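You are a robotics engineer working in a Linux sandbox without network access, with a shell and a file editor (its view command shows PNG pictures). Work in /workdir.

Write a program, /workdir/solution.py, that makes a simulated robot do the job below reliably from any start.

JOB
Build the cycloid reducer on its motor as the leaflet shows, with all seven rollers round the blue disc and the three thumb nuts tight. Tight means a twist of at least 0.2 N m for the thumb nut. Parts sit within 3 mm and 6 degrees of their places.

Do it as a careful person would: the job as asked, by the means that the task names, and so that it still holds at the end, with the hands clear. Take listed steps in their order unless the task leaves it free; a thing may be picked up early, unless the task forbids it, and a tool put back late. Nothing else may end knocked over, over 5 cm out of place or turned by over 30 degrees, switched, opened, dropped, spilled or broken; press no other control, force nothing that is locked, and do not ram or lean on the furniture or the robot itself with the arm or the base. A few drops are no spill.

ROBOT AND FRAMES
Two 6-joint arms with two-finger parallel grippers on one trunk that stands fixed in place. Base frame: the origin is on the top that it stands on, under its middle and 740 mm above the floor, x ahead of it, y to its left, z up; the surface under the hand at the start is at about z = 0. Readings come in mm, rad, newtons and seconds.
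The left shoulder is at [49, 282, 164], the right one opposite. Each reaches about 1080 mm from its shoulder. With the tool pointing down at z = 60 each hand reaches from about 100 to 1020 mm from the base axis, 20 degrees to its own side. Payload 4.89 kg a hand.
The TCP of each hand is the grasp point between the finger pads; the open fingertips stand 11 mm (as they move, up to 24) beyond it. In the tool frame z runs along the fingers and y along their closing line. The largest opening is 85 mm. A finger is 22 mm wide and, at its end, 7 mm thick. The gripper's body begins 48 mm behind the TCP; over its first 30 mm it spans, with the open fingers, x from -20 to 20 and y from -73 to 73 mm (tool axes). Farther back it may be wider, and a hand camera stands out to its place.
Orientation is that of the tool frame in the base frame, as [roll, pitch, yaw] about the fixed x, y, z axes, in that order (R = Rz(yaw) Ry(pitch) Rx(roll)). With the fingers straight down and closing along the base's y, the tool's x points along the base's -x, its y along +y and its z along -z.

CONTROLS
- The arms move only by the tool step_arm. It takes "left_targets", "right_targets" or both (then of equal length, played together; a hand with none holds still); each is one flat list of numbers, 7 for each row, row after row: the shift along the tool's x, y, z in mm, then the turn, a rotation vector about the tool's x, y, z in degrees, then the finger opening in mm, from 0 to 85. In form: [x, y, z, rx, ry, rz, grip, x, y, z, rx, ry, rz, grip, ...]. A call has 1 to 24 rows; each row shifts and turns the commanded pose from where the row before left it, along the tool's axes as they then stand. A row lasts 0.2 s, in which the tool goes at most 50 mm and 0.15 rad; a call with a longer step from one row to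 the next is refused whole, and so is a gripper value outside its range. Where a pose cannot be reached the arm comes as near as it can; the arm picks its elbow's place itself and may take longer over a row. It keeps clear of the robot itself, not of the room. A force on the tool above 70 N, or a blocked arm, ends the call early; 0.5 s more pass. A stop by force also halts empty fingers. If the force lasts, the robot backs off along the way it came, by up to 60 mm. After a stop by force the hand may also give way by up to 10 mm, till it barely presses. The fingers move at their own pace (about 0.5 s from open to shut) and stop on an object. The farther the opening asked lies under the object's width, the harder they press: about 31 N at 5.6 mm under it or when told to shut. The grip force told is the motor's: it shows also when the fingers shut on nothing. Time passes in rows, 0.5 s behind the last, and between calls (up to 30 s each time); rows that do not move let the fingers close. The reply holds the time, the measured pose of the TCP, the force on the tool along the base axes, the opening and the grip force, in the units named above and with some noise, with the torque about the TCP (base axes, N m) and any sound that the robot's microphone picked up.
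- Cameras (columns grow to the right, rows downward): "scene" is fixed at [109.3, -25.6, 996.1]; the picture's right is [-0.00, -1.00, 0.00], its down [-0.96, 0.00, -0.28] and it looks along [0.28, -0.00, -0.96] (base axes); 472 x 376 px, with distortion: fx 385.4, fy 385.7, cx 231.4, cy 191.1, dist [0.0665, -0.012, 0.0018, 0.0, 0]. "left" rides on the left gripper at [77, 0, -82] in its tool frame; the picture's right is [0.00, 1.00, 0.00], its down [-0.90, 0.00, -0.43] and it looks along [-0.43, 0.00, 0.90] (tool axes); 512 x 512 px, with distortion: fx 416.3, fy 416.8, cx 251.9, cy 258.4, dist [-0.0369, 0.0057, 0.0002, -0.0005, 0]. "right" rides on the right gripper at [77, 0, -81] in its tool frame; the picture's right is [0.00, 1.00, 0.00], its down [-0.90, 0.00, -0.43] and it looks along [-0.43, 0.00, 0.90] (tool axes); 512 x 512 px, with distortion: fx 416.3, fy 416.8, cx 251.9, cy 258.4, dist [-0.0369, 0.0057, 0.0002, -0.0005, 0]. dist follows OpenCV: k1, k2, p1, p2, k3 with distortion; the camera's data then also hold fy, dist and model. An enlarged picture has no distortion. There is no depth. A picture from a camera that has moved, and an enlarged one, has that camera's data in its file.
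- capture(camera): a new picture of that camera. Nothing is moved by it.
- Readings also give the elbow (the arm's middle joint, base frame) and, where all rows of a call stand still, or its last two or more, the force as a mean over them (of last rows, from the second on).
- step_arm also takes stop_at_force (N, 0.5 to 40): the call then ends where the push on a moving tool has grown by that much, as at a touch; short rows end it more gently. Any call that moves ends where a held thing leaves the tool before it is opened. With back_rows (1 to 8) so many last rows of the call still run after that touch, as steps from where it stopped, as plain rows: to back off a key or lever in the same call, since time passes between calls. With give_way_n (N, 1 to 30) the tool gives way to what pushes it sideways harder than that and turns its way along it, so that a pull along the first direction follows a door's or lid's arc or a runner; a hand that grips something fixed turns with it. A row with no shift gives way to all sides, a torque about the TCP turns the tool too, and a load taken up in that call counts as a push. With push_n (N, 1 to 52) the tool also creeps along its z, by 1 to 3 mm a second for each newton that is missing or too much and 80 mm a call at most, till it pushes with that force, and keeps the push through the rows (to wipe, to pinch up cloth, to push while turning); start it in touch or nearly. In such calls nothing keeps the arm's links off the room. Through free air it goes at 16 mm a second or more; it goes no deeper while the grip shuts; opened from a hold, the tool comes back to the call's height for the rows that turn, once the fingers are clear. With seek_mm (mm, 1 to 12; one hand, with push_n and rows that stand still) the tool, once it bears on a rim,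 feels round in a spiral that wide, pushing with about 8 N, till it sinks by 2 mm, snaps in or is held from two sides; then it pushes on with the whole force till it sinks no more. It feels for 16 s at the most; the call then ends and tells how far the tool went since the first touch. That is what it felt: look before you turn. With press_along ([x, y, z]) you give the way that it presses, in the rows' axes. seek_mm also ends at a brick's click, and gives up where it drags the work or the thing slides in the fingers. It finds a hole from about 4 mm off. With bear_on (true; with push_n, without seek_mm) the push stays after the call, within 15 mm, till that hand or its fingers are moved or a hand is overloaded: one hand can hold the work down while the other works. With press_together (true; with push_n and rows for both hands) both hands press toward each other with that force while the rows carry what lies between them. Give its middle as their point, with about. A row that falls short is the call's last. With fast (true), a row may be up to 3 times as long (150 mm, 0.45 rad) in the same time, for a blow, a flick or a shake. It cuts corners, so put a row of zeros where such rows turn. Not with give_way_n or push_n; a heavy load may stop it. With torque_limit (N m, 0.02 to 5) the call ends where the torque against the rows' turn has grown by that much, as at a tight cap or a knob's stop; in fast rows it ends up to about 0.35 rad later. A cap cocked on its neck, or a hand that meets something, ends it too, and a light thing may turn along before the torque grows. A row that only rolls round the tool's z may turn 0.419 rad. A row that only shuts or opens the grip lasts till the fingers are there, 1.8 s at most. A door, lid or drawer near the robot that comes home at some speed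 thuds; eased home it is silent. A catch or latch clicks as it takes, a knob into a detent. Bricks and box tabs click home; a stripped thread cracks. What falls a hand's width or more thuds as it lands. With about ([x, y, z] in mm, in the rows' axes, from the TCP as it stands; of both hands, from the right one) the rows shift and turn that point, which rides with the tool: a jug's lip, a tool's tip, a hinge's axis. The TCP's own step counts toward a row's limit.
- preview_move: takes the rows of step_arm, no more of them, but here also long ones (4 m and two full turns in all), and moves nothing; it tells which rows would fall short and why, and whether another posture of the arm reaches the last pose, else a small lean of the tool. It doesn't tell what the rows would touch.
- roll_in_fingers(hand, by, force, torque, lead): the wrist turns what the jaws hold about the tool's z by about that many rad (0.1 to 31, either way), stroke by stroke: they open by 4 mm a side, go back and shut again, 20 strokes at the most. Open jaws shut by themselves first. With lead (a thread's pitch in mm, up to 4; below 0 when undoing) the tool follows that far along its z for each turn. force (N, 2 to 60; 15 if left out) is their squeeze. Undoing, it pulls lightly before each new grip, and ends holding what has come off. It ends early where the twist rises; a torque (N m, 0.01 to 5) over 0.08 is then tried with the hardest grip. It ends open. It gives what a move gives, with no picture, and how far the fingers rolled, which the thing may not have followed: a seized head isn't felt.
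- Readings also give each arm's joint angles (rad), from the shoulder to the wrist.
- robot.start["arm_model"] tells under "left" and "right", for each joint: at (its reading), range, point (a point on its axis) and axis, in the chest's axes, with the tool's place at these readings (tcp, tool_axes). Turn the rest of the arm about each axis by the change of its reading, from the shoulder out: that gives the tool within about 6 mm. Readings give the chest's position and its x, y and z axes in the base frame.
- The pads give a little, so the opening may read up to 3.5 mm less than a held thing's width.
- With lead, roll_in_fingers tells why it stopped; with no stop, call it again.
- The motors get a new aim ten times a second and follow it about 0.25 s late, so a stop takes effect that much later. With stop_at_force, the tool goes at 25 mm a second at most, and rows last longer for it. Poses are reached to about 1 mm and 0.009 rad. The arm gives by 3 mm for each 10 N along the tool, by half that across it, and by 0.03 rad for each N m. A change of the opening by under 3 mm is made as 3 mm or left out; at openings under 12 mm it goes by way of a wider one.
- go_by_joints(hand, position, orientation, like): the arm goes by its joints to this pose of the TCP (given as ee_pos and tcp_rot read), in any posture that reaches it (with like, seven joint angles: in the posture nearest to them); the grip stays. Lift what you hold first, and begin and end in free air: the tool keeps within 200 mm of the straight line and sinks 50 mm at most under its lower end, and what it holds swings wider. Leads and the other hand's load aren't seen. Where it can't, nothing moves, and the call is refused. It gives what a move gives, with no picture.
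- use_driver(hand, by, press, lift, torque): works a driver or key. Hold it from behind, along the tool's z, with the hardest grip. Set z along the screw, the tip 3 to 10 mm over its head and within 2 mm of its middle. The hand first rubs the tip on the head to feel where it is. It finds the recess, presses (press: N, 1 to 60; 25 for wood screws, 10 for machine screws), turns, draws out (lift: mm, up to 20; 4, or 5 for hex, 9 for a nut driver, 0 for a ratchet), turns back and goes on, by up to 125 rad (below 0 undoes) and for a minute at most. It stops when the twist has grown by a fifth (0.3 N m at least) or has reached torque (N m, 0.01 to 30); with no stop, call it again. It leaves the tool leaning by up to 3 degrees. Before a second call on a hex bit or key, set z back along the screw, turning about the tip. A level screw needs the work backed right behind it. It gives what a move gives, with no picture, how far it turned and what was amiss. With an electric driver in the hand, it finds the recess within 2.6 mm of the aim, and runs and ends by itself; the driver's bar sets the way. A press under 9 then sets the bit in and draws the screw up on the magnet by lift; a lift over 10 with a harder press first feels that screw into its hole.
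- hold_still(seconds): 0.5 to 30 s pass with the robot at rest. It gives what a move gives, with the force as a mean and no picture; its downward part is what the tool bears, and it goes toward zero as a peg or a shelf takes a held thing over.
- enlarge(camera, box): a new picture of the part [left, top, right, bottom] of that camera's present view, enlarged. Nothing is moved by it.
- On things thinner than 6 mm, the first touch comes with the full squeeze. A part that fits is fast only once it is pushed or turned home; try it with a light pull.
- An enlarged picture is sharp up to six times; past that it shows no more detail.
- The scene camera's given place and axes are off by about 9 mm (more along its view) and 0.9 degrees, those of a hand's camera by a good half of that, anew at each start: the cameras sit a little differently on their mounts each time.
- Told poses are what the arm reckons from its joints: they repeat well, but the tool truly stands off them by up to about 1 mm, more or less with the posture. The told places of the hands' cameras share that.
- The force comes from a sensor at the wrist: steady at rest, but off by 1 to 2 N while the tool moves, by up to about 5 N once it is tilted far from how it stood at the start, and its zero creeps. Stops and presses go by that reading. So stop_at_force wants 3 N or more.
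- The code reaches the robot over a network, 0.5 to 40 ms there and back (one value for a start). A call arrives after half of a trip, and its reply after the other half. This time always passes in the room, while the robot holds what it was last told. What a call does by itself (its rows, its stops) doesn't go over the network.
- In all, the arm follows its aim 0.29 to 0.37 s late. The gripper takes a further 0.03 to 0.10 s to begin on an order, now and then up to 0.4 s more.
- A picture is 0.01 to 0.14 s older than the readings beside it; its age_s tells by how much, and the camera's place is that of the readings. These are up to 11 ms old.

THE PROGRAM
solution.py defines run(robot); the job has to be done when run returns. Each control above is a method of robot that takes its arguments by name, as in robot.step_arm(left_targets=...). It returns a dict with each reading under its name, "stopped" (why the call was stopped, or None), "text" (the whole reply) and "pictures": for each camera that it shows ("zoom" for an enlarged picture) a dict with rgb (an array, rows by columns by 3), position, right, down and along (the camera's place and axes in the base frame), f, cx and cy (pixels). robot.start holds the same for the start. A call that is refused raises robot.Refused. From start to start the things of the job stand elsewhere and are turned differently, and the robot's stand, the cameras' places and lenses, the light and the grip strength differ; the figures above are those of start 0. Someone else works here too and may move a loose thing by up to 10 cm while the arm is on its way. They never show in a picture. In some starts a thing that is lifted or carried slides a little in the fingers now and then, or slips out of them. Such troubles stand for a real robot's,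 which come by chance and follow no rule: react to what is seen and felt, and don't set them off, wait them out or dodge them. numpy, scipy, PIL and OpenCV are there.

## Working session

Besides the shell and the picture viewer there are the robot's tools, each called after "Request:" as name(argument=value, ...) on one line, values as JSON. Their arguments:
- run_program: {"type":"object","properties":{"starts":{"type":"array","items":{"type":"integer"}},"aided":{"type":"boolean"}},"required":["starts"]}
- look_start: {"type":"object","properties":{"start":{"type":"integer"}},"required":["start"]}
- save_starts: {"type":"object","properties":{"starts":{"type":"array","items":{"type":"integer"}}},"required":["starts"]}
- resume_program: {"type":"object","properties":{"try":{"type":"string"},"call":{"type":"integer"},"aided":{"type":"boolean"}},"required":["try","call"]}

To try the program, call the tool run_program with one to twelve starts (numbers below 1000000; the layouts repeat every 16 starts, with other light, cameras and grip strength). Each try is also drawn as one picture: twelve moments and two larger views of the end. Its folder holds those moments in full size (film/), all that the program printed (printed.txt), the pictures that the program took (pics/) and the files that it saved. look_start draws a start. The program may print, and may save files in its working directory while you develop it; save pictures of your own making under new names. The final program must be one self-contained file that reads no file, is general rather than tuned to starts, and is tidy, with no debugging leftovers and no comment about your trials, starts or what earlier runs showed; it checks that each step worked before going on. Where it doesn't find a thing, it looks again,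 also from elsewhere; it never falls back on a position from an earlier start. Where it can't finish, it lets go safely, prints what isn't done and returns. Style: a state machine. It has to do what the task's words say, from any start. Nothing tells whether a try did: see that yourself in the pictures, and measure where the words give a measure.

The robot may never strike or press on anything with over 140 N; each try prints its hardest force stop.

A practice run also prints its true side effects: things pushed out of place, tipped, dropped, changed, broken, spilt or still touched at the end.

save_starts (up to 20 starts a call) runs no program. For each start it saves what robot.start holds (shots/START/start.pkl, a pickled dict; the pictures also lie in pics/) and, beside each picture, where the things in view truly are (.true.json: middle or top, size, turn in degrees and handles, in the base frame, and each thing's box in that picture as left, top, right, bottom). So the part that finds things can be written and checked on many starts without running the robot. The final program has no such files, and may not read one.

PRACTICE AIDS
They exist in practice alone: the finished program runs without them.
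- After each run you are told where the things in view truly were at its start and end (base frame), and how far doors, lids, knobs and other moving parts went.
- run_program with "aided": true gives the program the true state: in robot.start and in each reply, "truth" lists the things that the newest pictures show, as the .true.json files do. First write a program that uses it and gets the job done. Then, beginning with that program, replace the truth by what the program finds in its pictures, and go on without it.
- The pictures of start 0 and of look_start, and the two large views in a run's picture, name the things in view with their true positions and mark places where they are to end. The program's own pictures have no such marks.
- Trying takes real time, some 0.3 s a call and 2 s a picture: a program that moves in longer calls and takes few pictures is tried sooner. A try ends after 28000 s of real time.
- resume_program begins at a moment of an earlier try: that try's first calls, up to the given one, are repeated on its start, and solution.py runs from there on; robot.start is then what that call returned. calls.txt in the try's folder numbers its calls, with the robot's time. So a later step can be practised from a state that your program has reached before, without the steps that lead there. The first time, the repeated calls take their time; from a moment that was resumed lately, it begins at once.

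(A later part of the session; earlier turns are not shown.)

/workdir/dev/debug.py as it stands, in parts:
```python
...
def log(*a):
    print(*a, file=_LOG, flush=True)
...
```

```bash
cd /workdir && cat > dev/ins.sh <<'EOF'
#!/bin/bash
# insertion parts of a log
awk '/^[A-Z]/{st=$1; if(st=="INSERT"||st=="TIGHTEN")print; next} (st=="INSERT"||st=="TIGHTEN")||/pic/&&(st=="RELEASE"||st=="CHECK")' /workdir/runs/$1/log.txt | sed -e 's/stopped in row \([0-9]*\) ([a-z]* hand): the force on the tool/STOP/' -e "s/{'stop_at_force': /sf/" -e "s/the [a-z]* tool went since the first touch//" -e 's/  */ /g' | cut -c1-${W:-260}
EOF
chmod +x dev/ins.sh; W=330 dev/ins.sh 016_start13
```

```text
INSERT 0 eccentric cam
 #76 t101 l w14.4 F[-0.2 -0.1 0.2] rel [-0.02 -0.14 19.84] tilt [0.21 0.03] yaw -0.1 
 #77 t104 l sf5} w14.4 F[-0.4 -0.3 0.9] rel [0.02 0.19 0.04] tilt [ 0.11 -0.03] yaw -0.1 OFF STOP changed by as much as was asked; the commanded pose now lies on the row's line, as far along as the tool got
 pic 80: moved [ 0.35 -0.08 0.61] tilt [-0.02 -0.21] yaw -0.7 support 0.81 | free [ 0.23 -0.49 1.06] [ 0.16 -0.13]
INSERT 1 cam bearing
 #93 t119 l w24.0 F[-0.4 -0.5 0.1] rel [-0.03 -0.34 13.86] tilt [ 0.05 -0.2 ] yaw 0.3 
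 #94 t121 l sf5} w24.0 F[-0.1 0.3 0.4] rel [0.37 0.06 0.06] tilt [ 0.05 -0.2 ] yaw 0.3 OFF STOP changed by as much as was asked; the commanded pose now lies on the row's line, as far along as the tool got
 pic 97: moved [ 0.06 -0.05 0.21] tilt [-0.03 -0.16] yaw 2.4 support 0.87 | free [-0.18 -0.16 0.44] [-0.02 -0.06]
INSERT 2 blue disc
 #110 t134 l w52.8 F[-0.2 -0.3 0. ] rel [ 0. -0.29 14.04] tilt [-0.08 -0.13] yaw 0.2 
 #111 t136 l sf5} w52.8 F[ 0.3 -0.1 0.8] rel [0.1 0.01 0.14] tilt [-0.08 -0.13] yaw 0.2 OFF STOP changed by as much as was asked; the commanded pose now lies on the row's line, as far along as the tool got
 pic 114: moved [0.3 0.15 0.05] tilt [-0.17 -0.06] yaw 0.2 support 0.94 | free [-0.01 -0.01 0.02] [0.01 0. ]
INSERT 3 roller
 #127 t150 l w12.0 F[-0.1 0.1 0.1] rel [ 0.37 -0.39 22.18] tilt [-0.12 0.28] yaw -0.2 
 #128 t152 l sf5} w12.0 F[-0.2 0.8 -0.4] rel [-0.01 0.17 8.68] tilt [-0.03 0.21] yaw -0.2 OFF STOP changed by as much as was asked; the commanded pose now lies on the row's line, as far along as the tool got
 #129 t169 l {'push_n': 10, 'seek_mm': 2} w11.5 F[3.8 3.3 5.8] rel [ 0.8 0.16 -1.52] tilt [ 0.34 -0.15] yaw -0.6 OFF : [-0.2, -0.5, -1.3]
 pic 132: moved [0.1 0.06 0.04] tilt [0.36 0.21] yaw -1.3 support 0.78 | free [-0.5 -0.64 -1.91] [2.05 2.58]
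INSERT 4 roller
 #145 t182 l w12.0 F[-0.1 0. 0.2] rel [ 0.08 0.43 21.79] tilt [ 0.06 -0.19] yaw 0.0 
 #146 t185 l sf5} w12.0 F[ 0.1 -0.5 0.7] rel [ 0.38 0.63 -0.21] tilt [ 0.06 -0.19] yaw 0.0 OFF STOP changed by as much as was asked; the commanded pose now lies on the row's line, as far along as the tool got
 pic 149: moved [-0.73 -0.6 -0.55] tilt [2.47 2.64] yaw -6.1 support 0.86 | free [ 0.3 0.39 -1.1 ] [0.26 0.46]
INSERT 5 roller
 #162 t198 l w12.0 F[0.2 0. 0.1] rel [ 0.04 0.15 21.89] tilt [-0.15 -0.31] yaw 0.2 
 #163 t201 l sf5} w12.0 F[ 0.8 -0.3 1.1] rel [ 0.14 0.45 -0.11] tilt [-0.15 -0.31] yaw 0.2 OFF STOP changed by as much as was asked; the commanded pose now lies on the row's line, as far along as the tool got
 pic 166: moved [ 0.03 0.68 -0.13] tilt [0.03 0.07] yaw 2.0 support 0.74 | free [ 0.64 2.28 -2.25] [-0.35 -1.96]
INSERT 6 roller
 #179 t215 l w12.0 F[-0.1 0. -0.3] rel [ 0.35 0.67 21.69] tilt [-0.15 -0.17] yaw -0.2 
 #180 t217 l sf5} w12.0 F[ 0.2 0.5 -0.2] rel [0.25 0.57 8.49] tilt [-0.15 -0.17] yaw -0.2 OFF STOP changed by as much as was asked; the commanded pose now lies on the row's line, as far along as the tool got
 #181 t234 l {'push_n': 10, 'seek_mm': 2} w12.0 F[ 1.2 -3.9 7.1] rel [ 0.3 -0.2 -1.21] tilt [-0.32 -0.33] yaw -1.3 OFF : [-0.8, 0.4, -0.9]
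 pic 184: moved [-0.98 -1.19 -0.36] tilt [1.88 2.82] yaw 6.7 support 0.91 | free [ 0.45 0.53 -1.29] [0.22 0.36]
INSERT 7 roller
 #197 t248 l w12.0 F[0. 0.4 0.1] rel [ 0.22 0.05 21.29] tilt [-0.18 0.07] yaw 0.1 
 #198 t250 l sf5} w12.0 F[-1. 0.8 -0.3] rel [-0.12 -0.53 8.49] tilt [-0.13 0.18] yaw 0.1 OFF STOP changed by as much as was asked; the commanded pose now lies on the row's line, as far along as the tool got
 #199 t268 l {'push_n': 10, 'seek_mm': 2} w11.5 F[ 4.7 -4.9 6.4] rel [ 0.26 -0.1 -1.3 ] tilt [-0.46 -0.36] yaw -0.7 OFF : [-0.6, 0.2, -1.1]
 pic 202: moved [-0.66 -1.07 -0.22] tilt [1.54 2.45] yaw 8.2 support 0.80 | free [ 0.9 1.19 -2.12] [0.08 0.11]
INSERT 8 roller
 #218 t298 r w11.5 F[-0.2 0. -0.7] rel [-0.37 -0.35 21.67] tilt [-0.24 -0.02] yaw 0.2 
 #219 t300 r sf5} w11.5 F[-0.1 -0.1 0.4] rel [-0.56 0.35 -0.43] tilt [-0.24 -0.02] yaw 0.2 OFF STOP changed by as much as was asked; the commanded pose now lies on the row's line, as far along as the tool got
 pic 222: moved [-0.81 0.02 0.11] tilt [-0.09 0.16] yaw -6.3 support 0.82 | free [ 0.24 -0.4 0.87] [0.05 0.07]
INSERT 9 roller
 #235 t315 r w12.0 F[ 0. 0.2 -0.2] rel [-0.13 -0.71 21.92] tilt [0.18 0.18] yaw 0.0 
 #236 t316 r sf5} w12.0 F[ 0.1 -0.4 -0.6] rel [-0.33 -0.01 8.92] tilt [0.18 0.18] yaw 0.0 OFF STOP changed by as much as was asked; the commanded pose now lies on the row's line, as far along as the tool got
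 #237 t334 r {'push_n': 10, 'seek_mm': 2} w12.0 F[1.5 3.9 6.6] rel [-0.02 -0.08 -1.38] tilt [ 0.29 -0.21] yaw -0.8 OFF : [-0.4, -0.6, -1.2]
 pic 240: moved [ 1.15 -0.83 -0.53] tilt [-3.22 1.64] yaw -7.2 support 0.90 | free [-0.7 0.32 -1.5 ] [-0.46 0.09]
INSERT 10 output flange
 #253 t349 r w24.0 F[-0.2 0.3 0. ] rel [ 0.56 -0.34 10.16] tilt [-0.29 -0.26] yaw 0.2 
 #254 t351 r sf5} w24.0 F[-0.3 -0.1 0.2] rel [ 0.06 0.46 -0.14] tilt [-0.29 -0.26] yaw 0.2 OFF STOP changed by as much as was asked; the commanded pose now lies on the row's line, as far along as the tool got
 pic 257: moved [0.26 0.01 0.27] tilt [-0.01 -0.26] yaw 0.2 support 0.97 | free [ 0.12 -0.11 0.13] [-0.1 0.07]
INSERT 11 cover
 #273 t382 l w45.6 F[0.2 0.4 0. ] rel [ 0.37 0.22 24.47] tilt [ 0.11 -0.04] yaw 0.2 
 #274 t384 l sf5} w45.6 F[-0.1 0.2 0.5] rel [0.57 0.52 0.57] tilt [ 0.11 -0.04] yaw 0.2 OFF STOP changed by as much as was asked; the commanded pose now lies on the row's line, as far along as the tool got
 pic 277: moved [ 0.82 0.27 -2.11] tilt [-2.02 -1.01] yaw 0.3 support 0.63 | free [ 0.26 0.11 -0.18] [0.28 0.16]
INSERT 12 output bearing
 #290 t399 l w36.4 F[-0.2 -0.3 0.2] rel [-0.17 0.17 19.58] tilt [0.18 0.06] yaw 0.1 
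 #291 t401 l sf5} w36.4 F[ 0.7 -0.5 1.2] rel [-0.17 -0.03 6.88] tilt [0.18 0.06] yaw 0.1 OFF STOP changed by as much as was asked; the commanded pose now lies on the row's line, as far along as the tool got
 #292 t418 l {'push_n': 10, 'seek_mm': 2} w36.4 F[-1.9 -1.9 8.9] rel [-0.89 -0.24 6.98] tilt [-0.21 -0.31] yaw -1.1 OFF : [-0.8, 1.0, -0.1]
 pic 295: moved [1.39 1.19 0.01] tilt [-0.36 -3.35] yaw 2.3 support 0.75 | free [-0.18 0.01 0.07] [0.74 0. ]
INSERT 13 thumb nut
 #308 t433 l w25.6 F[0.5 0.4 0.1] rel [-0.35 0.42 10.25] tilt [0.11 0.03] yaw -0.2 
 #309 t434 l sf5} w25.6 F[0.1 0. 1. ] rel [0. 0.25 6.45] tilt [-0. -0.03] yaw -0.1 OFF STOP changed by as much as was asked; the commanded pose now lies on the row's line, as far along as the tool got
TIGHTEN 13 thumb nut
 #310 t496 l roll_in_fingers {'hand': 'left', 'by': 31, 'force': 15, 'torque': 0.35, 'lead': 1.0} w38.4 F[0.3 0.6 0. ] rel [-0.64 -0.42 2.67] tilt [0.93 2.15] yaw -0.6 OFF fingers rolled: 18.326 | strokes: 7
 #311 t556 l roll_in_fingers {'hand': 'left', 'by': 31, 'force': 15, 'torque': 0.35, 'lead': 1.0} w38.4 F[ 0.6 -0.2 -0.4] rel [-0.44 -0.07 1.28] tilt [1.12 2.25] yaw -0.8 OFF fingers rolled: 15.708 | strokes: 6
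 #312 t589 l roll_in_fingers {'hand': 'left', 'by': 31, 'force': 15, 'torque': 0.35, 'lead': 1.0} w38.4 F[0.2 0.4 0.6] rel [-0.93 0.89 -0.24] tilt [ 1.57 -0. ] yaw 4.3 OFF fingers rolled: 4.014 | strokes: 4 | stopped: the twist at the wrist rose to the torque asked for
 pic 315: moved [-0.52 0.87 0.38] tilt [ 0.14 -0.87] yaw -6.0 support 0.87 | free [ 0.12 -0.7 1.24] [-0.25 0.26]
INSERT 14 thumb nut
 #328 t604 l w25.9 F[0.3 0.3 0.2] rel [ 0.15 0.4 10.56] tilt [-0.15 -0.45] yaw -0.1 
 #329 t605 l sf5} w25.9 F[ 0.2 -0.2 0.9] rel [-0.08 0.35 6.46] tilt [-0.1 -0.35] yaw -0.3 OFF STOP changed by as much as was asked; the commanded pose now lies on the row's line, as far along as the tool got
TIGHTEN 14 thumb nut
 #330 t669 l roll_in_fingers {'hand': 'left', 'by': 31, 'force': 15, 'torque': 0.35, 'lead': 1.0} w38.4 F[0.5 0.4 0.2] rel [-0.19 0.69 2.04] tilt [-1.39 1.87] yaw -0.0 OFF fingers rolled: 18.326 | strokes: 7
 #331 t729 l roll_in_fingers {'hand': 'left', 'by': 31, 'force': 15, 'torque': 0.35, 'lead': 1.0} w38.4 F[0.7 0. 0.8] rel [-0.74 0.44 -1.76] tilt [-0.47 1.56] yaw -0.0 OFF fingers rolled: 15.708 | strokes: 6
 #332 t762 l roll_in_fingers {'hand': 'left', 'by': 31, 'force': 15, 'torque': 0.35, 'lead': 1.0} w38.4 F[0.2 0.1 0.1] rel [-1.24 -1.66 -3.34] tilt [ 0.86 -0.59] yaw -5.2 OFF fingers rolled: 4.119 | strokes: 4 | stopped: the twist at the wrist rose to the torque asked for
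 pic 335: moved [-0.76 -0.66 0.61] tilt [-0.16 -0.35] yaw 3.8 support 0.90 | free [-0.3 -0.35 0.8 ] [ 0.33 -0.17]
INSERT 15 thumb nut
 #348 t776 l w25.9 F[0.5 0.2 0.5] rel [-0.02 0.22 10.15] tilt [-0.21 0.2 ] yaw -0.2 
 #349 t777 l sf5} w25.9 F[0.3 0.1 2. ] rel [-0.74 0.43 6.25] tilt [-0.16 0.16] yaw -0.1 OFF STOP changed by as much as was asked; the commanded pose now lies on the row's line, as far along as the tool got
TIGHTEN 15 thumb nut
 #350 t838 l roll_in_fingers {'hand': 'left', 'by': 31, 'force': 15, 'torque': 0.35, 'lead': 1.0} w38.9 F[ 0.2 -0.6 1.1] rel [-0.53 0.39 3.55] tilt [1.03 0.07] yaw 4.5 OFF fingers rolled: 18.5 | strokes: 7
 #351 t898 l roll_in_fingers {'hand': 'left', 'by': 31, 'force': 15, 'torque': 0.35, 'lead': 1.0} w38.9 F[ 0.4 -0.3 0.8] rel [-1.12 -0.98 1.05] tilt [0.36 0.32] yaw -0.6 OFF fingers rolled: 15.533 | strokes: 6
 #352 t932 l roll_in_fingers {'hand': 'left', 'by': 31, 'force': 15, 'torque': 0.35, 'lead': 1.0} w39.1 F[-0.1 0.1 1. ] rel [-0.99 -0.37 0.26] tilt [-1.04 -0.78] yaw -2.9 OFF fingers rolled: 4.014 | strokes: 4 | stopped: the twist at the wrist rose to the torque asked for
 pic 355: moved [-1.18 -0.68 0.69] tilt [-0.17 -0.33] yaw -6.7 support 0.94 | free [-0.22 -0.4 0.76] [0.14 0.04]
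```

View /workdir/runs/016_start13/film.png

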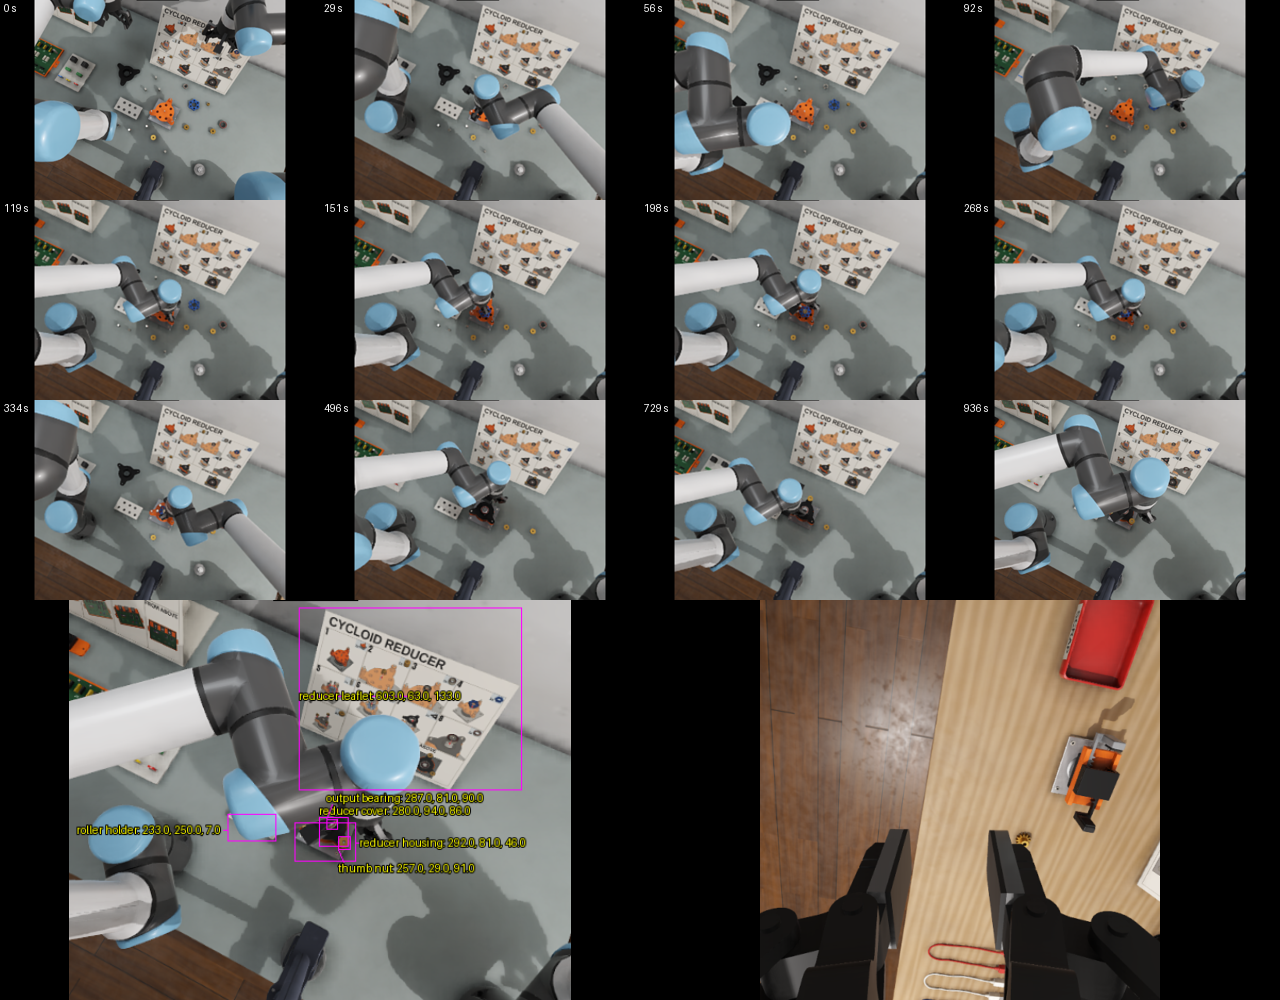

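```bash
cd /workdir && ls && wc -l src/*.py dev/* && cat build.sh && cat src/a_pose.py src/b_shapes.py
```

```text
build.sh
dev
pics
runs
shots
solution.py
src
start0
     76 src/a_pose.py
    140 src/b_shapes.py
    200 src/c_vision.py
    125 src/d_hand.py
    128 src/e_scene.py
     68 src/f_room.py
    268 src/g_job.py
    241 dev/a_core_old.py
     33 dev/bundle.py
   4421 dev/cand0.pkl
   2319 dev/cand1.pkl
     76 dev/debug.py
     30 dev/geo.py
     20 dev/geo2.py
     39 dev/geo3.py
      3 dev/ins.sh
      0 dev/layouts.json
     19 dev/layouts.py
      3 dev/lg.sh
     54 dev/lib0.py
   3882 dev/m1.png
   4250 dev/m2.png
     15 dev/montage.py
      8 dev/o0.txt
      8 dev/o1.txt
     21 dev/off.py
     26 dev/rings.py
      8 dev/t.py
      7 dev/t2.py
     18 dev/t_find.py
     37 dev/vis0.py
      4 dev/x_full.npy
     29 dev/x_survey.py
      4 dev/x_zoom.npy
  16580 total
#!/bin/bash
cd /workdir; if [ "$1" = final ]; then cat src/*.py > solution.py; else cat src/*.py dev/debug.py "$@" > solution.py; fi; python3 -m py_compile solution.py && rm -rf __pycache__
from dataclasses import dataclass
from typing import Callable

import cv2
import numpy as np
from scipy import ndimage
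from scipy.spatial.transform import Rotation


# ---------------------------------------------------------------- poses (4 x 4, mm and degrees)

def pose(position=(0, 0, 0), rotation=np.eye(3)):
    matrix = np.eye(4)
    matrix[:3, :3], matrix[:3, 3] = rotation, position
    return matrix


def turn(x=0.0, y=0.0, z=0.0):
    return pose(rotation=Rotation.from_rotvec([x, y, z], degrees=True).as_matrix())


def shift(x=0.0, y=0.0, z=0.0):
    return pose((x, y, z))


def upright(x, y, z, yaw):
    return shift(x, y, z) @ turn(z=yaw)


def nudge(six):
    return shift(*six[:3]) @ turn(*six[3:6])


def inverse(matrix):
    return np.linalg.inv(matrix)


def apply(matrix, points):
    return np.asarray(points, float) @ matrix[:3, :3].T + matrix[:3, 3]


def rotvec(matrix):
    return Rotation.from_matrix(matrix[:3, :3]).as_rotvec(degrees=True)


def bearing(vector):
    return np.degrees(np.arctan2(vector[1], vector[0]))


def yaw_of(matrix):
    return bearing(matrix[:, 0])


def wrap(angle, period=360.0):
    return (angle + period / 2) % period - period / 2


def polar(radius, angle, z=0.0):
    return np.array([radius * np.cos(np.radians(angle)), radius * np.sin(np.radians(angle)), z])


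def apart(a, b):
    return float(np.hypot(a[0] - b[0], a[1] - b[1]))


DOWN = turn(y=180)
CAMERA_LEAN = 25.4


class Trouble(Exception):
    """A step did not work out."""


def fingertip(opening):
    """How far the fingertips stand beyond the TCP."""
    return np.sqrt(57.15 ** 2 - (opening / 2 - 6.2) ** 2) - 33.1


# ---------------------------------------------------------------- the parts, each in a frame at the middle of its foot

def ring(radius, z, centre=(0, 0, 0), arc=(0, 360), count=None):
    """Points with tangents on a level circle."""
    count = count or int(np.clip(radius * (arc[1] - arc[0]) / 90, 8, 48))
    angles = arc[0] + (arc[1] - arc[0]) * (np.arange(count) + 0.5) / count
    return np.array([[*(polar(radius, angle, z) + centre), *polar(1, angle + 90)] for angle in angles])


def line(start, end, count):
    start, way = np.array(start, float), np.subtract(end, start)
    return np.array([[*(start + way * (k + 0.5) / count), *way / np.linalg.norm(way)] for k in range(count)])


def moved(matrix, edges):
    return np.hstack([apply(matrix, edges[:, :3]), edges[:, 3:] @ matrix[:3, :3].T])


def around(count, first, *edges):
    return np.vstack([moved(turn(z=first + 360 * k / count), np.vstack(edges)) for k in range(count)])


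class Shape:
    """The edges by which a thing is known.

    circles: on its top and round its axis, alike at any yaw; marks: the other edges, which repeat
    with the period; feet: lower edges, seen from outside only; barrel: radius and heights of its side.
    """

    def __init__(self, level, circles=(), marks=(), period=None, feet=(), barrel=None):
        self.level, self.period, self.barrel = level, period, barrel
        self.circles, self.marks, self.feet = (np.vstack([np.zeros((0, 6)), *edges])
                                               for edges in (circles, marks, feet))
        self.extent = np.hypot(*np.vstack([self.circles, self.marks])[:, :2].T).max()

    def edges(self, place, picture):
        """Those that the picture should show of the thing at that place."""
        eye = apply(inverse(place), picture.camera[:3, 3])
        outward = np.cross(self.feet[:, 3:], (0, 0, 1))
        sight = eye - self.feet[:, :3]
        facing = (outward * sight).sum(1) > 0.1 * np.linalg.norm(sight, axis=1)
        edges = [self.feet[facing]]
        if eye[2] > self.level:
            edges += [self.circles, self.marks]
        if self.barrel and np.hypot(*eye[:2]) > 0.25 * np.linalg.norm(eye):
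            radius, low, high = self.barrel
            for sign in (1, -1):
                angle = bearing(eye) + sign * np.degrees(np.arccos(min(1, radius / np.hypot(*eye[:2]))))
                edges.append(line(polar(radius, angle, low), polar(radius, angle, high), int((high - low) / 2)))
        edges = np.vstack(edges)
        return edges[picture.shows(apply(place, edges[:, :3]))]


PLATE, ECCENTRIC, ROLLER_CIRCLE, POST_CIRCLE, POST_TOP, STUD_TOP = 58.0, 2.5, 33.0, 60.0, 78.0, 92.5

HOUSING = Shape(PLATE, marks=[around(7, 0, ring(6.17, PLATE, (ROLLER_CIRCLE, 0, 0), count=20))], period=360 / 7)
SHAFT = Shape(76, marks=[ring(3, 76, arc=(-125, 125), count=24), line((-1.92, 2.1, 76), (-1.92, -2.1, 76), 10)],
              period=360)


def hue(colour):
    """How red and how blue a colour is, each against its green."""
    colour = np.moveaxis(colour, -1, 0)
    return np.array([colour[0] - colour[1], colour[2] - colour[1]]) / (colour.sum(0) + 1)


def is_orange(colour):
    red, blue = hue(colour)
    return (red > 0.08) & (blue < -0.1)


def is_brass(colour, beside):
    red, blue = hue(colour)
    return -0.03 < red < 0.2 and blue < (-0.01 if colour.max() > 235 else -0.05)


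def is_red(colour, beside):
    red, blue = hue(colour)
    return red > 0.02 and blue > -0.09


def is_blue(colour, beside):
    return hue(colour)[1] > 0.07


def is_steel(colour, beside):
    return np.abs(hue(colour)).max() < 0.07 and colour.sum() > 0.9 * beside.sum()


def is_black(colour, beside):
    return np.abs(hue(colour)).max() < 0.08 and colour.sum() < 0.7 * beside.sum()


@dataclass(eq=False)
class Kind:
    name: str
    count: int
    shape: Shape
    looks: Callable     # tests the colour of its top against the colour beside it
    swatch: float       # the radius at which the top has that colour
    radius: float       # of the room that it takes
    height: float
    width: float        # between the fingers
    hold: float         # the fingertips' height over its foot
    sides: float = 15   # the angle between the ways to grip it


CAM = Kind("eccentric cam", 1, Shape(
    12, [ring(7.2, 12, count=32)],
    [ring(3.3, 12, (-ECCENTRIC, 0, 0), (-130, 130), 20), line((-4.8, 2, 12), (-4.8, -2, 12), 8)], 360,
    feet=[ring(7.25, 0.2, count=24)]), is_brass, 6.2, 7.25, 12, 14.5, 2.5)
CAM_BEARING = Kind("cam bearing", 1, Shape(
    12, [ring(radius, z, count=32) for radius, z in ((8.15, 12), (8.88, 11.85), (10.13, 11.75), (11.18, 12))]),
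    is_red, 9.5, 12, 12, 24, 2.5)
DISC = Kind("blue disc", 1, Shape(
    10, [ring(12.23, 10, count=32)], [around(6, 30, ring(4.8, 10, (20, 0, 0), count=14))], 60),
    is_blue, 13.7, 29, 10, 52.4, 2.5, 60)
ROLLER = Kind("roller", 7, Shape(30, [ring(5.05, 30, count=40)], barrel=(6, 1, 29)), is_steel, 3, 6, 30, 12, 21.5)
FLANGE = Kind("output flange", 1, Shape(
    40, [ring(10.96, 40, count=40)], [around(6, 0, ring(1.55, 40, (7.5, 0, 0), count=10))], 60),
    is_steel, 4, 25, 40, 24.2, 22)
COVER = Kind("cover", 1, Shape(
    6, [ring(42.5, 6)],
    [around(3, 90, ring(12, 6, (POST_CIRCLE, 0, 0), (-75, 75), 10), ring(3.4, 6, (POST_CIRCLE, 0, 0), count=10),
            line((42, 15.6, 6), (60, 11.8, 6), 8), line((42, -15.6, 6), (60, -11.8, 6), 8))], 120),
    is_black, 34, 43, 16, 45, 8)
OUTPUT_BEARING = Kind("output bearing", 1, Shape(
    12, [ring(radius, z, count=32) for radius, z in ((13.13, 12), (13.93, 11.85), (16.62, 11.7), (17.64, 12))]),
    is_red, 15.2, 18.5, 12, 37, 6)
NUT = Kind("thumb nut", 3, Shape(14, [ring(12.3, 14, count=40), ring(3.75, 14, count=24)]), is_brass, 8, 13, 14, 26, 5)

LARGEST_FIRST = COVER, DISC, FLANGE, OUTPUT_BEARING, NUT, CAM_BEARING, CAM, ROLLER


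@dataclass(eq=False)
class Part:
    kind: Kind
    place: np.ndarray
```

```bash
cd /workdir && cat src/c_vision.py src/d_hand.py
```

```text
# ---------------------------------------------------------------- pictures

class Picture:
    """An enlarged picture of a hand's camera that knows where it was taken from."""

    def __init__(self, data, hand):
        self.rgb, self.hand = data["rgb"].astype(np.float32), hand
        self.tool, self.opening = hand.measured, hand.width
        self.focal, self.middle = data["f"], np.array([data["cx"], data["cy"]])
        self.size = np.array(self.rgb.shape[1::-1])

    @property
    def camera(self):
        return self.tool @ self.hand.mount

    def project(self, points):
        camera = self.camera
        local = (np.asarray(points, float) - camera[:3, 3]) @ camera[:3, :3]
        return local[..., :2] / np.maximum(local[..., 2:], 1.0) * self.focal + self.middle

    def shows(self, points):
        """Which of the points lie in the picture and not behind a finger."""
        pixels = self.project(points)
        eye, local = (apply(inverse(self.tool), p) for p in (self.camera[:3, 3], points))
        ray = local - eye
        enters, leaves = ((eye[0] - x) / np.maximum(-ray[..., 0], 1e-3) for x in (13, -13))
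        last = np.minimum(np.minimum(leaves, 1), (fingertip(self.opening) + 2 - eye[2]) / np.maximum(ray[..., 2], 1e-3))
        hidden = (last >= enters) & (np.abs(eye[1] + last * ray[..., 1]) > self.opening / 2 - 0.5)
        return ((pixels >= 3) & (pixels <= self.size - 4)).all(-1) & ~hidden

    def onto(self, plane, points):
        """Where the rays through the points meet the xy plane of that frame, in that frame."""
        eye, local = (apply(inverse(plane), p) for p in (self.camera[:3, 3], points))
        return eye[:2] + (local[..., :2] - eye[:2]) * eye[2] / (eye[2] - local[..., 2:])

    def sample(self, pixels):
        pixels = pixels.astype(np.float32)
        return cv2.remap(self.rgb, pixels[..., 0], pixels[..., 1], cv2.INTER_CUBIC, borderMode=cv2.BORDER_REPLICATE)

    def colour(self, points):
        """The typical colour at the points."""
        return np.median(self.sample(self.project(points)[None])[0], axis=0)

    def scale(self, point):
        """Millimetres per pixel at a point."""
        return apply(inverse(self.camera), point)[2] / self.focal

    def flat(self, plane, half, step):
        """A square of the plane as from straight above, and which of its pixels are seen."""
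        def points(pixels):
            return apply(plane, np.concatenate([(pixels - half) * step, 0 * pixels[..., :1]], -1))

        size, corners = (2 * half + 1,) * 2, half + 10.0 * np.array([(-1, -1), (1, -1), (1, 1), (-1, 1)])
        mapping = cv2.getPerspectiveTransform(self.project(points(corners)).astype(np.float32),
                                              corners.astype(np.float32))
        steps = np.linspace(0, 2 * half, min(half, 120))
        seen = self.shows(points(np.stack(np.meshgrid(steps, steps), -1))).astype(np.float32)
        return (cv2.warpPerspective(self.rgb, mapping, size, borderMode=cv2.BORDER_REPLICATE),
                cv2.resize(seen, size))

    def point_at(self, pixel, z):
        """The point at that height that the pixel shows."""
        ray = self.camera[:3, :3] @ [*(pixel - self.middle) / self.focal, 1]
        return self.camera[:3, 3] + ray * (z - self.camera[2, 3]) / ray[2]


# ---------------------------------------------------------------- finding shapes

CHANNELS = np.array([[0.33, 0.33, 0.33], [1.0, -1.0, 0.0], [0.0, -1.0, 1.0]], np.float32)


def grain(image):
    """The direction of the edges at each pixel as a doubled angle, weak where there is none."""
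    smooth = cv2.GaussianBlur(np.log(np.maximum(image, 0) + 12) @ CHANNELS.T, (0, 0), 0.8)
    gx, gy = (cv2.Sobel(smooth, cv2.CV_32F, dx, 1 - dx, scale=1 / 8) for dx in (1, 0))
    xx, yy, xy = (gx * gx).sum(-1), (gy * gy).sum(-1), (gx * gy).sum(-1)
    return np.stack([yy - xx, -2 * xy], -1) / (xx + yy + 0.015 ** 2)[..., None]


class Search:
    """Slides edges over the middle of a plane in a picture."""

    def __init__(self, picture, plane, radius, step):
        self.picture, self.plane, self.step = picture, plane, step
        self.half = int(radius / step) + 1
        image, seen = picture.flat(plane, self.half, step)
        self.field = grain(image) * seen[..., None]

    def matches(self, place, edges, least):
        """The best places, with their scores, for edges that are moved along the plane from the given place."""
        edges = moved(place, edges)
        start, end = (self.picture.onto(self.plane, edges[:, :3] + 0.1 * k * edges[:, 3:]) for k in (0, 1))
        doubled = 2 * np.arctan2(*(end - start).T[::-1])
        cells = np.rint(start / self.step).astype(int)
        corner = cells.min(0)
        stencil = np.zeros((*(cells.max(0) - corner + 1)[::-1], 2), np.float32)
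        if max(stencil.shape) > 2 * self.half:
            return []
        np.add.at(stencil, tuple((cells - corner).T[::-1]), np.stack([np.cos(doubled), np.sin(doubled)], 1))
        scores = cv2.matchTemplate(self.field, stencil, cv2.TM_CCORR) / max(len(edges), 20)
        tops = np.argwhere((scores >= least) & (scores == cv2.dilate(scores, np.ones((7, 7)))))
        eye, middle = (apply(inverse(self.plane), p) for p in (self.picture.camera[:3, 3], edges[:, :3].mean(0)))
        axes = self.plane[:3, :2] * self.step * (1 - middle[2] / eye[2])
        return [(scores[tuple(top)], shift(*axes @ (top[::-1] - corner - self.half)) @ place)
                for top in sorted(tops, key=lambda top: -scores[tuple(top)])[:40]]


class Trace:
    """The edges that a picture shows next to those of a shape at a given place."""

    def __init__(self, picture, shape, place, reach):
        self.picture, edges = picture, shape.edges(place, picture)
        self.points, self.scale = edges[:, :3], picture.scale(apply(place, (0, 0, shape.level)))
        self.noise = max(0.08, 0.4 * self.scale)
        if len(edges) < 12:
            raise Trouble("the thing is out of sight")
        pixels, ahead = (picture.project(apply(place, self.points + 0.1 * k * edges[:, 3:])) for k in (0, 1))
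        along = (ahead - pixels) / np.linalg.norm(ahead - pixels, axis=1, keepdims=True)
        self.across = along[:, ::-1] * (1, -1)
        span = max(reach / self.scale, 1.5)
        steps = np.arange(-int(2 * span) - 6, int(2 * span) + 7) / 2
        strip = pixels[:, None] + steps[:, None] * self.across[:, None]
        profile = np.mean([picture.sample(strip + k * along[:, None]) for k in (-2, -1, 0, 1, 2)], axis=0)
        slope = ndimage.gaussian_filter1d(profile @ CHANNELS.T, 2.0, axis=1, order=1)
        slope = np.linalg.norm(slope, axis=2) / (profile.mean((1, 2))[:, None] + 12)
        crest = np.zeros_like(slope)
        crest[:, 1:-1] = slope[:, 1:-1] * (slope[:, 1:-1] >= np.maximum(slope[:, :-2], slope[:, 2:]))
        best = np.clip(np.argmax(np.sqrt(crest) * np.maximum(1 - (steps / (1.3 * span)) ** 2, 0), 1), 1, len(steps) - 2)
        before, top, after = (slope[np.arange(len(best)), best + k] for k in (-1, 0, 1))
        offset = steps[best] + np.clip(0.25 * (before - after) / (before - 2 * top + after - 1e-9), -0.5, 0.5)
        self.found = pixels + offset[:, None] * self.across
        self.weight = top ** 2 / (top ** 2 + 0.006 ** 2)

    def misfit(self, place):
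        """How far the shape's edges lie from the found ones, in units of their noise."""
        gaps = ((self.picture.project(apply(place, self.points)) - self.found) * self.across).sum(1)
        return gaps * self.scale / self.noise

    def support(self, place):
        return float(np.mean(self.weight * (np.abs(self.misfit(place)) < 2.5)))


def settle(misfit, weight, spread, start, slack=1.0):
    """Robust least squares for numbers that are expected to lie within the spread of zero."""
    values, spread = np.array(start, float), np.array(spread, float)
    for _ in range(4):
        gaps = misfit(values)
        slopes = np.stack([(misfit(values + 1e-3 * unit) - gaps) / 1e-3 for unit in np.eye(len(values))], 1)
        trust = 0.25 * weight / (1 + (gaps / slack) ** 2)
        normal = slopes.T @ (trust[:, None] * slopes) + np.diag(spread ** -2)
        values -= np.linalg.solve(normal, slopes.T @ (trust * gaps) + values / spread ** 2)
    return values


def fit(pictures, shape, guess, spread, reaches=(1.0, 0.5, 0.3)):
    """Refines a guess; gives the place and the share of the shape's edges that the pictures bear out."""
    top, values = guess @ shift(z=shape.level), np.zeros(6)

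    def place(six):
        return top @ nudge(six) @ shift(z=-shape.level)

    for reach in reaches:
        traces = [Trace(picture, shape, place(values), reach) for picture in pictures]
        values = settle(lambda six: np.concatenate([trace.misfit(place(six)) for trace in traces]),
                        np.concatenate([trace.weight for trace in traces]), spread, values, 1 + 3 * reach)
    return place(values), float(np.mean([trace.support(place(values)) for trace in traces]))


STANDING = (5, 5, 0.01, 0.01, 0.01, 10)


def locate(picture, shape, guesses, radius, spread=STANDING):
    """The best fit of a shape within about the radius of any of the guesses, and its support."""
    plane = guesses[0] @ shift(z=shape.level)
    step = max(picture.scale(plane[:3, 3]), shape.extent / 90, 0.25)
    extent = np.abs(picture.onto(plane, apply(guesses[0], shape.edges(guesses[0], picture)[:, :3]))).max(initial=0)
    search = Search(picture, plane, max(extent, shape.extent) + radius + 3, step)
    matches = []
    for guess in guesses:
        edges = shape.edges(guess, picture)
        if len(edges) >= 12:
            matches += [(score, place) for score, place in search.matches(guess, edges, 0.15)
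                        if np.linalg.norm((place - guess)[:3, 3]) < radius][:2]
    best = guesses[0], 0.0
    for _, place in sorted(matches, key=lambda match: -match[0])[:3]:
        try:
            best = max(best, fit([picture], shape, place, spread), key=lambda result: result[1])
        except Trouble:
            continue
    return best


def all_yaws(shape, place):
    """The place at every yaw that needs a try of its own."""
    if not shape.period:
        return [place]
    count = int(shape.period * np.hypot(*shape.marks[:, :2].T).max() / 55) + 1
    return [place @ turn(z=shape.period * k / count) for k in range(count)]


# ---------------------------------------------------------------- hands

class Hand:
    """One arm with its gripper and camera."""

    WRIST_OFFSET, WRIST_LENGTH, ROLL_RANGE = 133.5, 242.0, 172.0

    def __init__(self, robot, name):
        self.robot, self.name = robot, name
        self.side = 1 if name == "left" else -1
        self.base = np.array(robot.start["arm_model"][name]["point"][0][:2])
        self.reading, self.lens = robot.start, robot.start["pictures"][name]
        self.aim = self.measured
        axes = Rotation.from_matrix(np.column_stack([self.lens[axis] for axis in ("right", "down", "along")]))
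        self.mount = inverse(self.measured) @ pose(self.lens["position"], axes.as_matrix())
        self.housing = None
        self.opening = float(np.clip(self.width, 0, 85))

    @property
    def measured(self):
        rotation = Rotation.from_euler("xyz", self.reading[self.name + "_tcp_rot"]).as_matrix()
        return pose(self.reading[self.name + "_ee_pos"], rotation)

    @property
    def width(self):
        return self.reading[self.name + "_grip_width"]

    @property
    def force(self):
        return np.array(self.reading[self.name + "_wrist_force"])

    def heading(self, tool):
        """The direction of the arm's plane when the tool is at this pose."""
        way = apply(tool, (0, 0, -self.WRIST_LENGTH))[:2] - self.base
        return bearing(way) + self.side * np.degrees(np.arcsin(min(1, self.WRIST_OFFSET / np.hypot(*way))))

    def roll(self, tool):
        """The last joint's share of the tool's yaw."""
        return wrap(bearing(tool[:, 1]) - 90 - self.heading(tool))

    def rows(self, poses, step, swing):
        """Rows that lead through the poses, turning the way that the wrist's range allows."""
        rows, here = [], self.aim
        for goal in poses:
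            start = here
            spin = self.roll(goal) - self.roll(start) + wrap(self.heading(goal) - self.heading(start))
            tilt = rotvec(inverse(start) @ turn(z=-spin) @ goal)
            way = goal[:3, 3] - start[:3, 3]
            count = int(np.ceil(max(1, np.linalg.norm(way) / step, (abs(spin) + np.linalg.norm(tilt)) / swing)))
            for part in np.arange(1, count + 1) / count:
                there = turn(z=spin * part) @ start @ turn(*tilt * part)
                there[:3, 3] = start[:3, 3] + way * part
                change = inverse(here) @ there
                rows.append([*change[:3, 3], *rotvec(change), self.opening])
                here = there
        return rows

    def targets(self, rows):
        return {self.name + "_targets": [float(value) for row in rows for value in row]}

    def can_go(self, *poses):
        if any(abs(self.roll(goal)) > self.ROLL_RANGE for goal in poses):
            return False
        try:
            reply = self.robot.preview_move(**self.targets(self.rows(poses, 1000, 90)))
        except self.robot.Refused:
            return False
        return "fall short" not in reply["text"]

    def note(self, reply, aim=None):
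        """Takes in a reply; the commanded pose is kept only where the tool has followed it."""
        self.reading = reply
        error = None if aim is None else inverse(aim) @ self.measured
        followed = error is not None and np.linalg.norm(error[:3, 3]) < 2.5 and np.linalg.norm(rotvec(error)) < 2
        if followed:
            self.aim = aim @ nudge(0.15 * np.concatenate([error[:3, 3], rotvec(error)]))
        else:
            self.aim = self.measured
        return followed

    def play(self, rows, **options):
        """Runs rows; tells whether the tool got to their end."""
        for first in range(0, len(rows), 24):
            batch, aim = rows[first:first + 24], self.aim
            for row in batch:
                aim = aim @ nudge(row)
            reply = self.robot.step_arm(**self.targets(batch), **options)
            if not self.note(reply, None if reply["stopped"] else aim) and (
                    reply["stopped"] or first + 24 >= len(rows)):
                return False
        return True

    def go(self, *poses, step=40.0, swing=8.0, **options):
        return self.play(self.rows(poses, step, swing) + [self.still()], **options)

    def still(self):
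        return [0, 0, 0, 0, 0, 0, self.opening]

    def grip(self, opening):
        self.opening = float(np.clip(opening, 0, 85))
        self.play([self.still()] * 3)

    def view_pose(self, point, distance, yaw, lean=CAMERA_LEAN):
        """The tool's pose from which the camera sees the point, leaning that much from straight down."""
        tool = upright(*point, yaw) @ turn(y=CAMERA_LEAN - lean) @ DOWN
        return tool @ shift(*-apply(self.mount, (0, 0, distance)))

    def enlarge(self, box):
        reply = self.robot.enlarge(camera=self.name, box=[int(round(edge)) for edge in box])
        return Picture(reply["pictures"]["zoom"], self)

    def look(self, point, radius):
        """An enlarged picture of what lies within the radius of the point."""
        local = apply(inverse(self.measured @ self.mount), point)
        size, focal = len(self.lens["rgb"]), self.lens["f"]
        half = np.clip(1.05 * focal * radius * np.linalg.norm(local) / local[2] ** 2, size / 12, size / 2)
        middle = np.clip(focal * local[:2] / local[2] + (self.lens["cx"], self.lens["cy"]), half, size - half)
        return self.enlarge([*(middle - half), *(middle + half)])

    def look_around(self):
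        """The whole view, then its four quarters."""
        boxes = [(0, 0, 1, 1)] + [(u, v, u + 0.54, v + 0.54) for v in (0, 0.46) for u in (0, 0.46)]
        return [self.enlarge(len(self.lens["rgb"]) * np.array(box)) for box in boxes]
```

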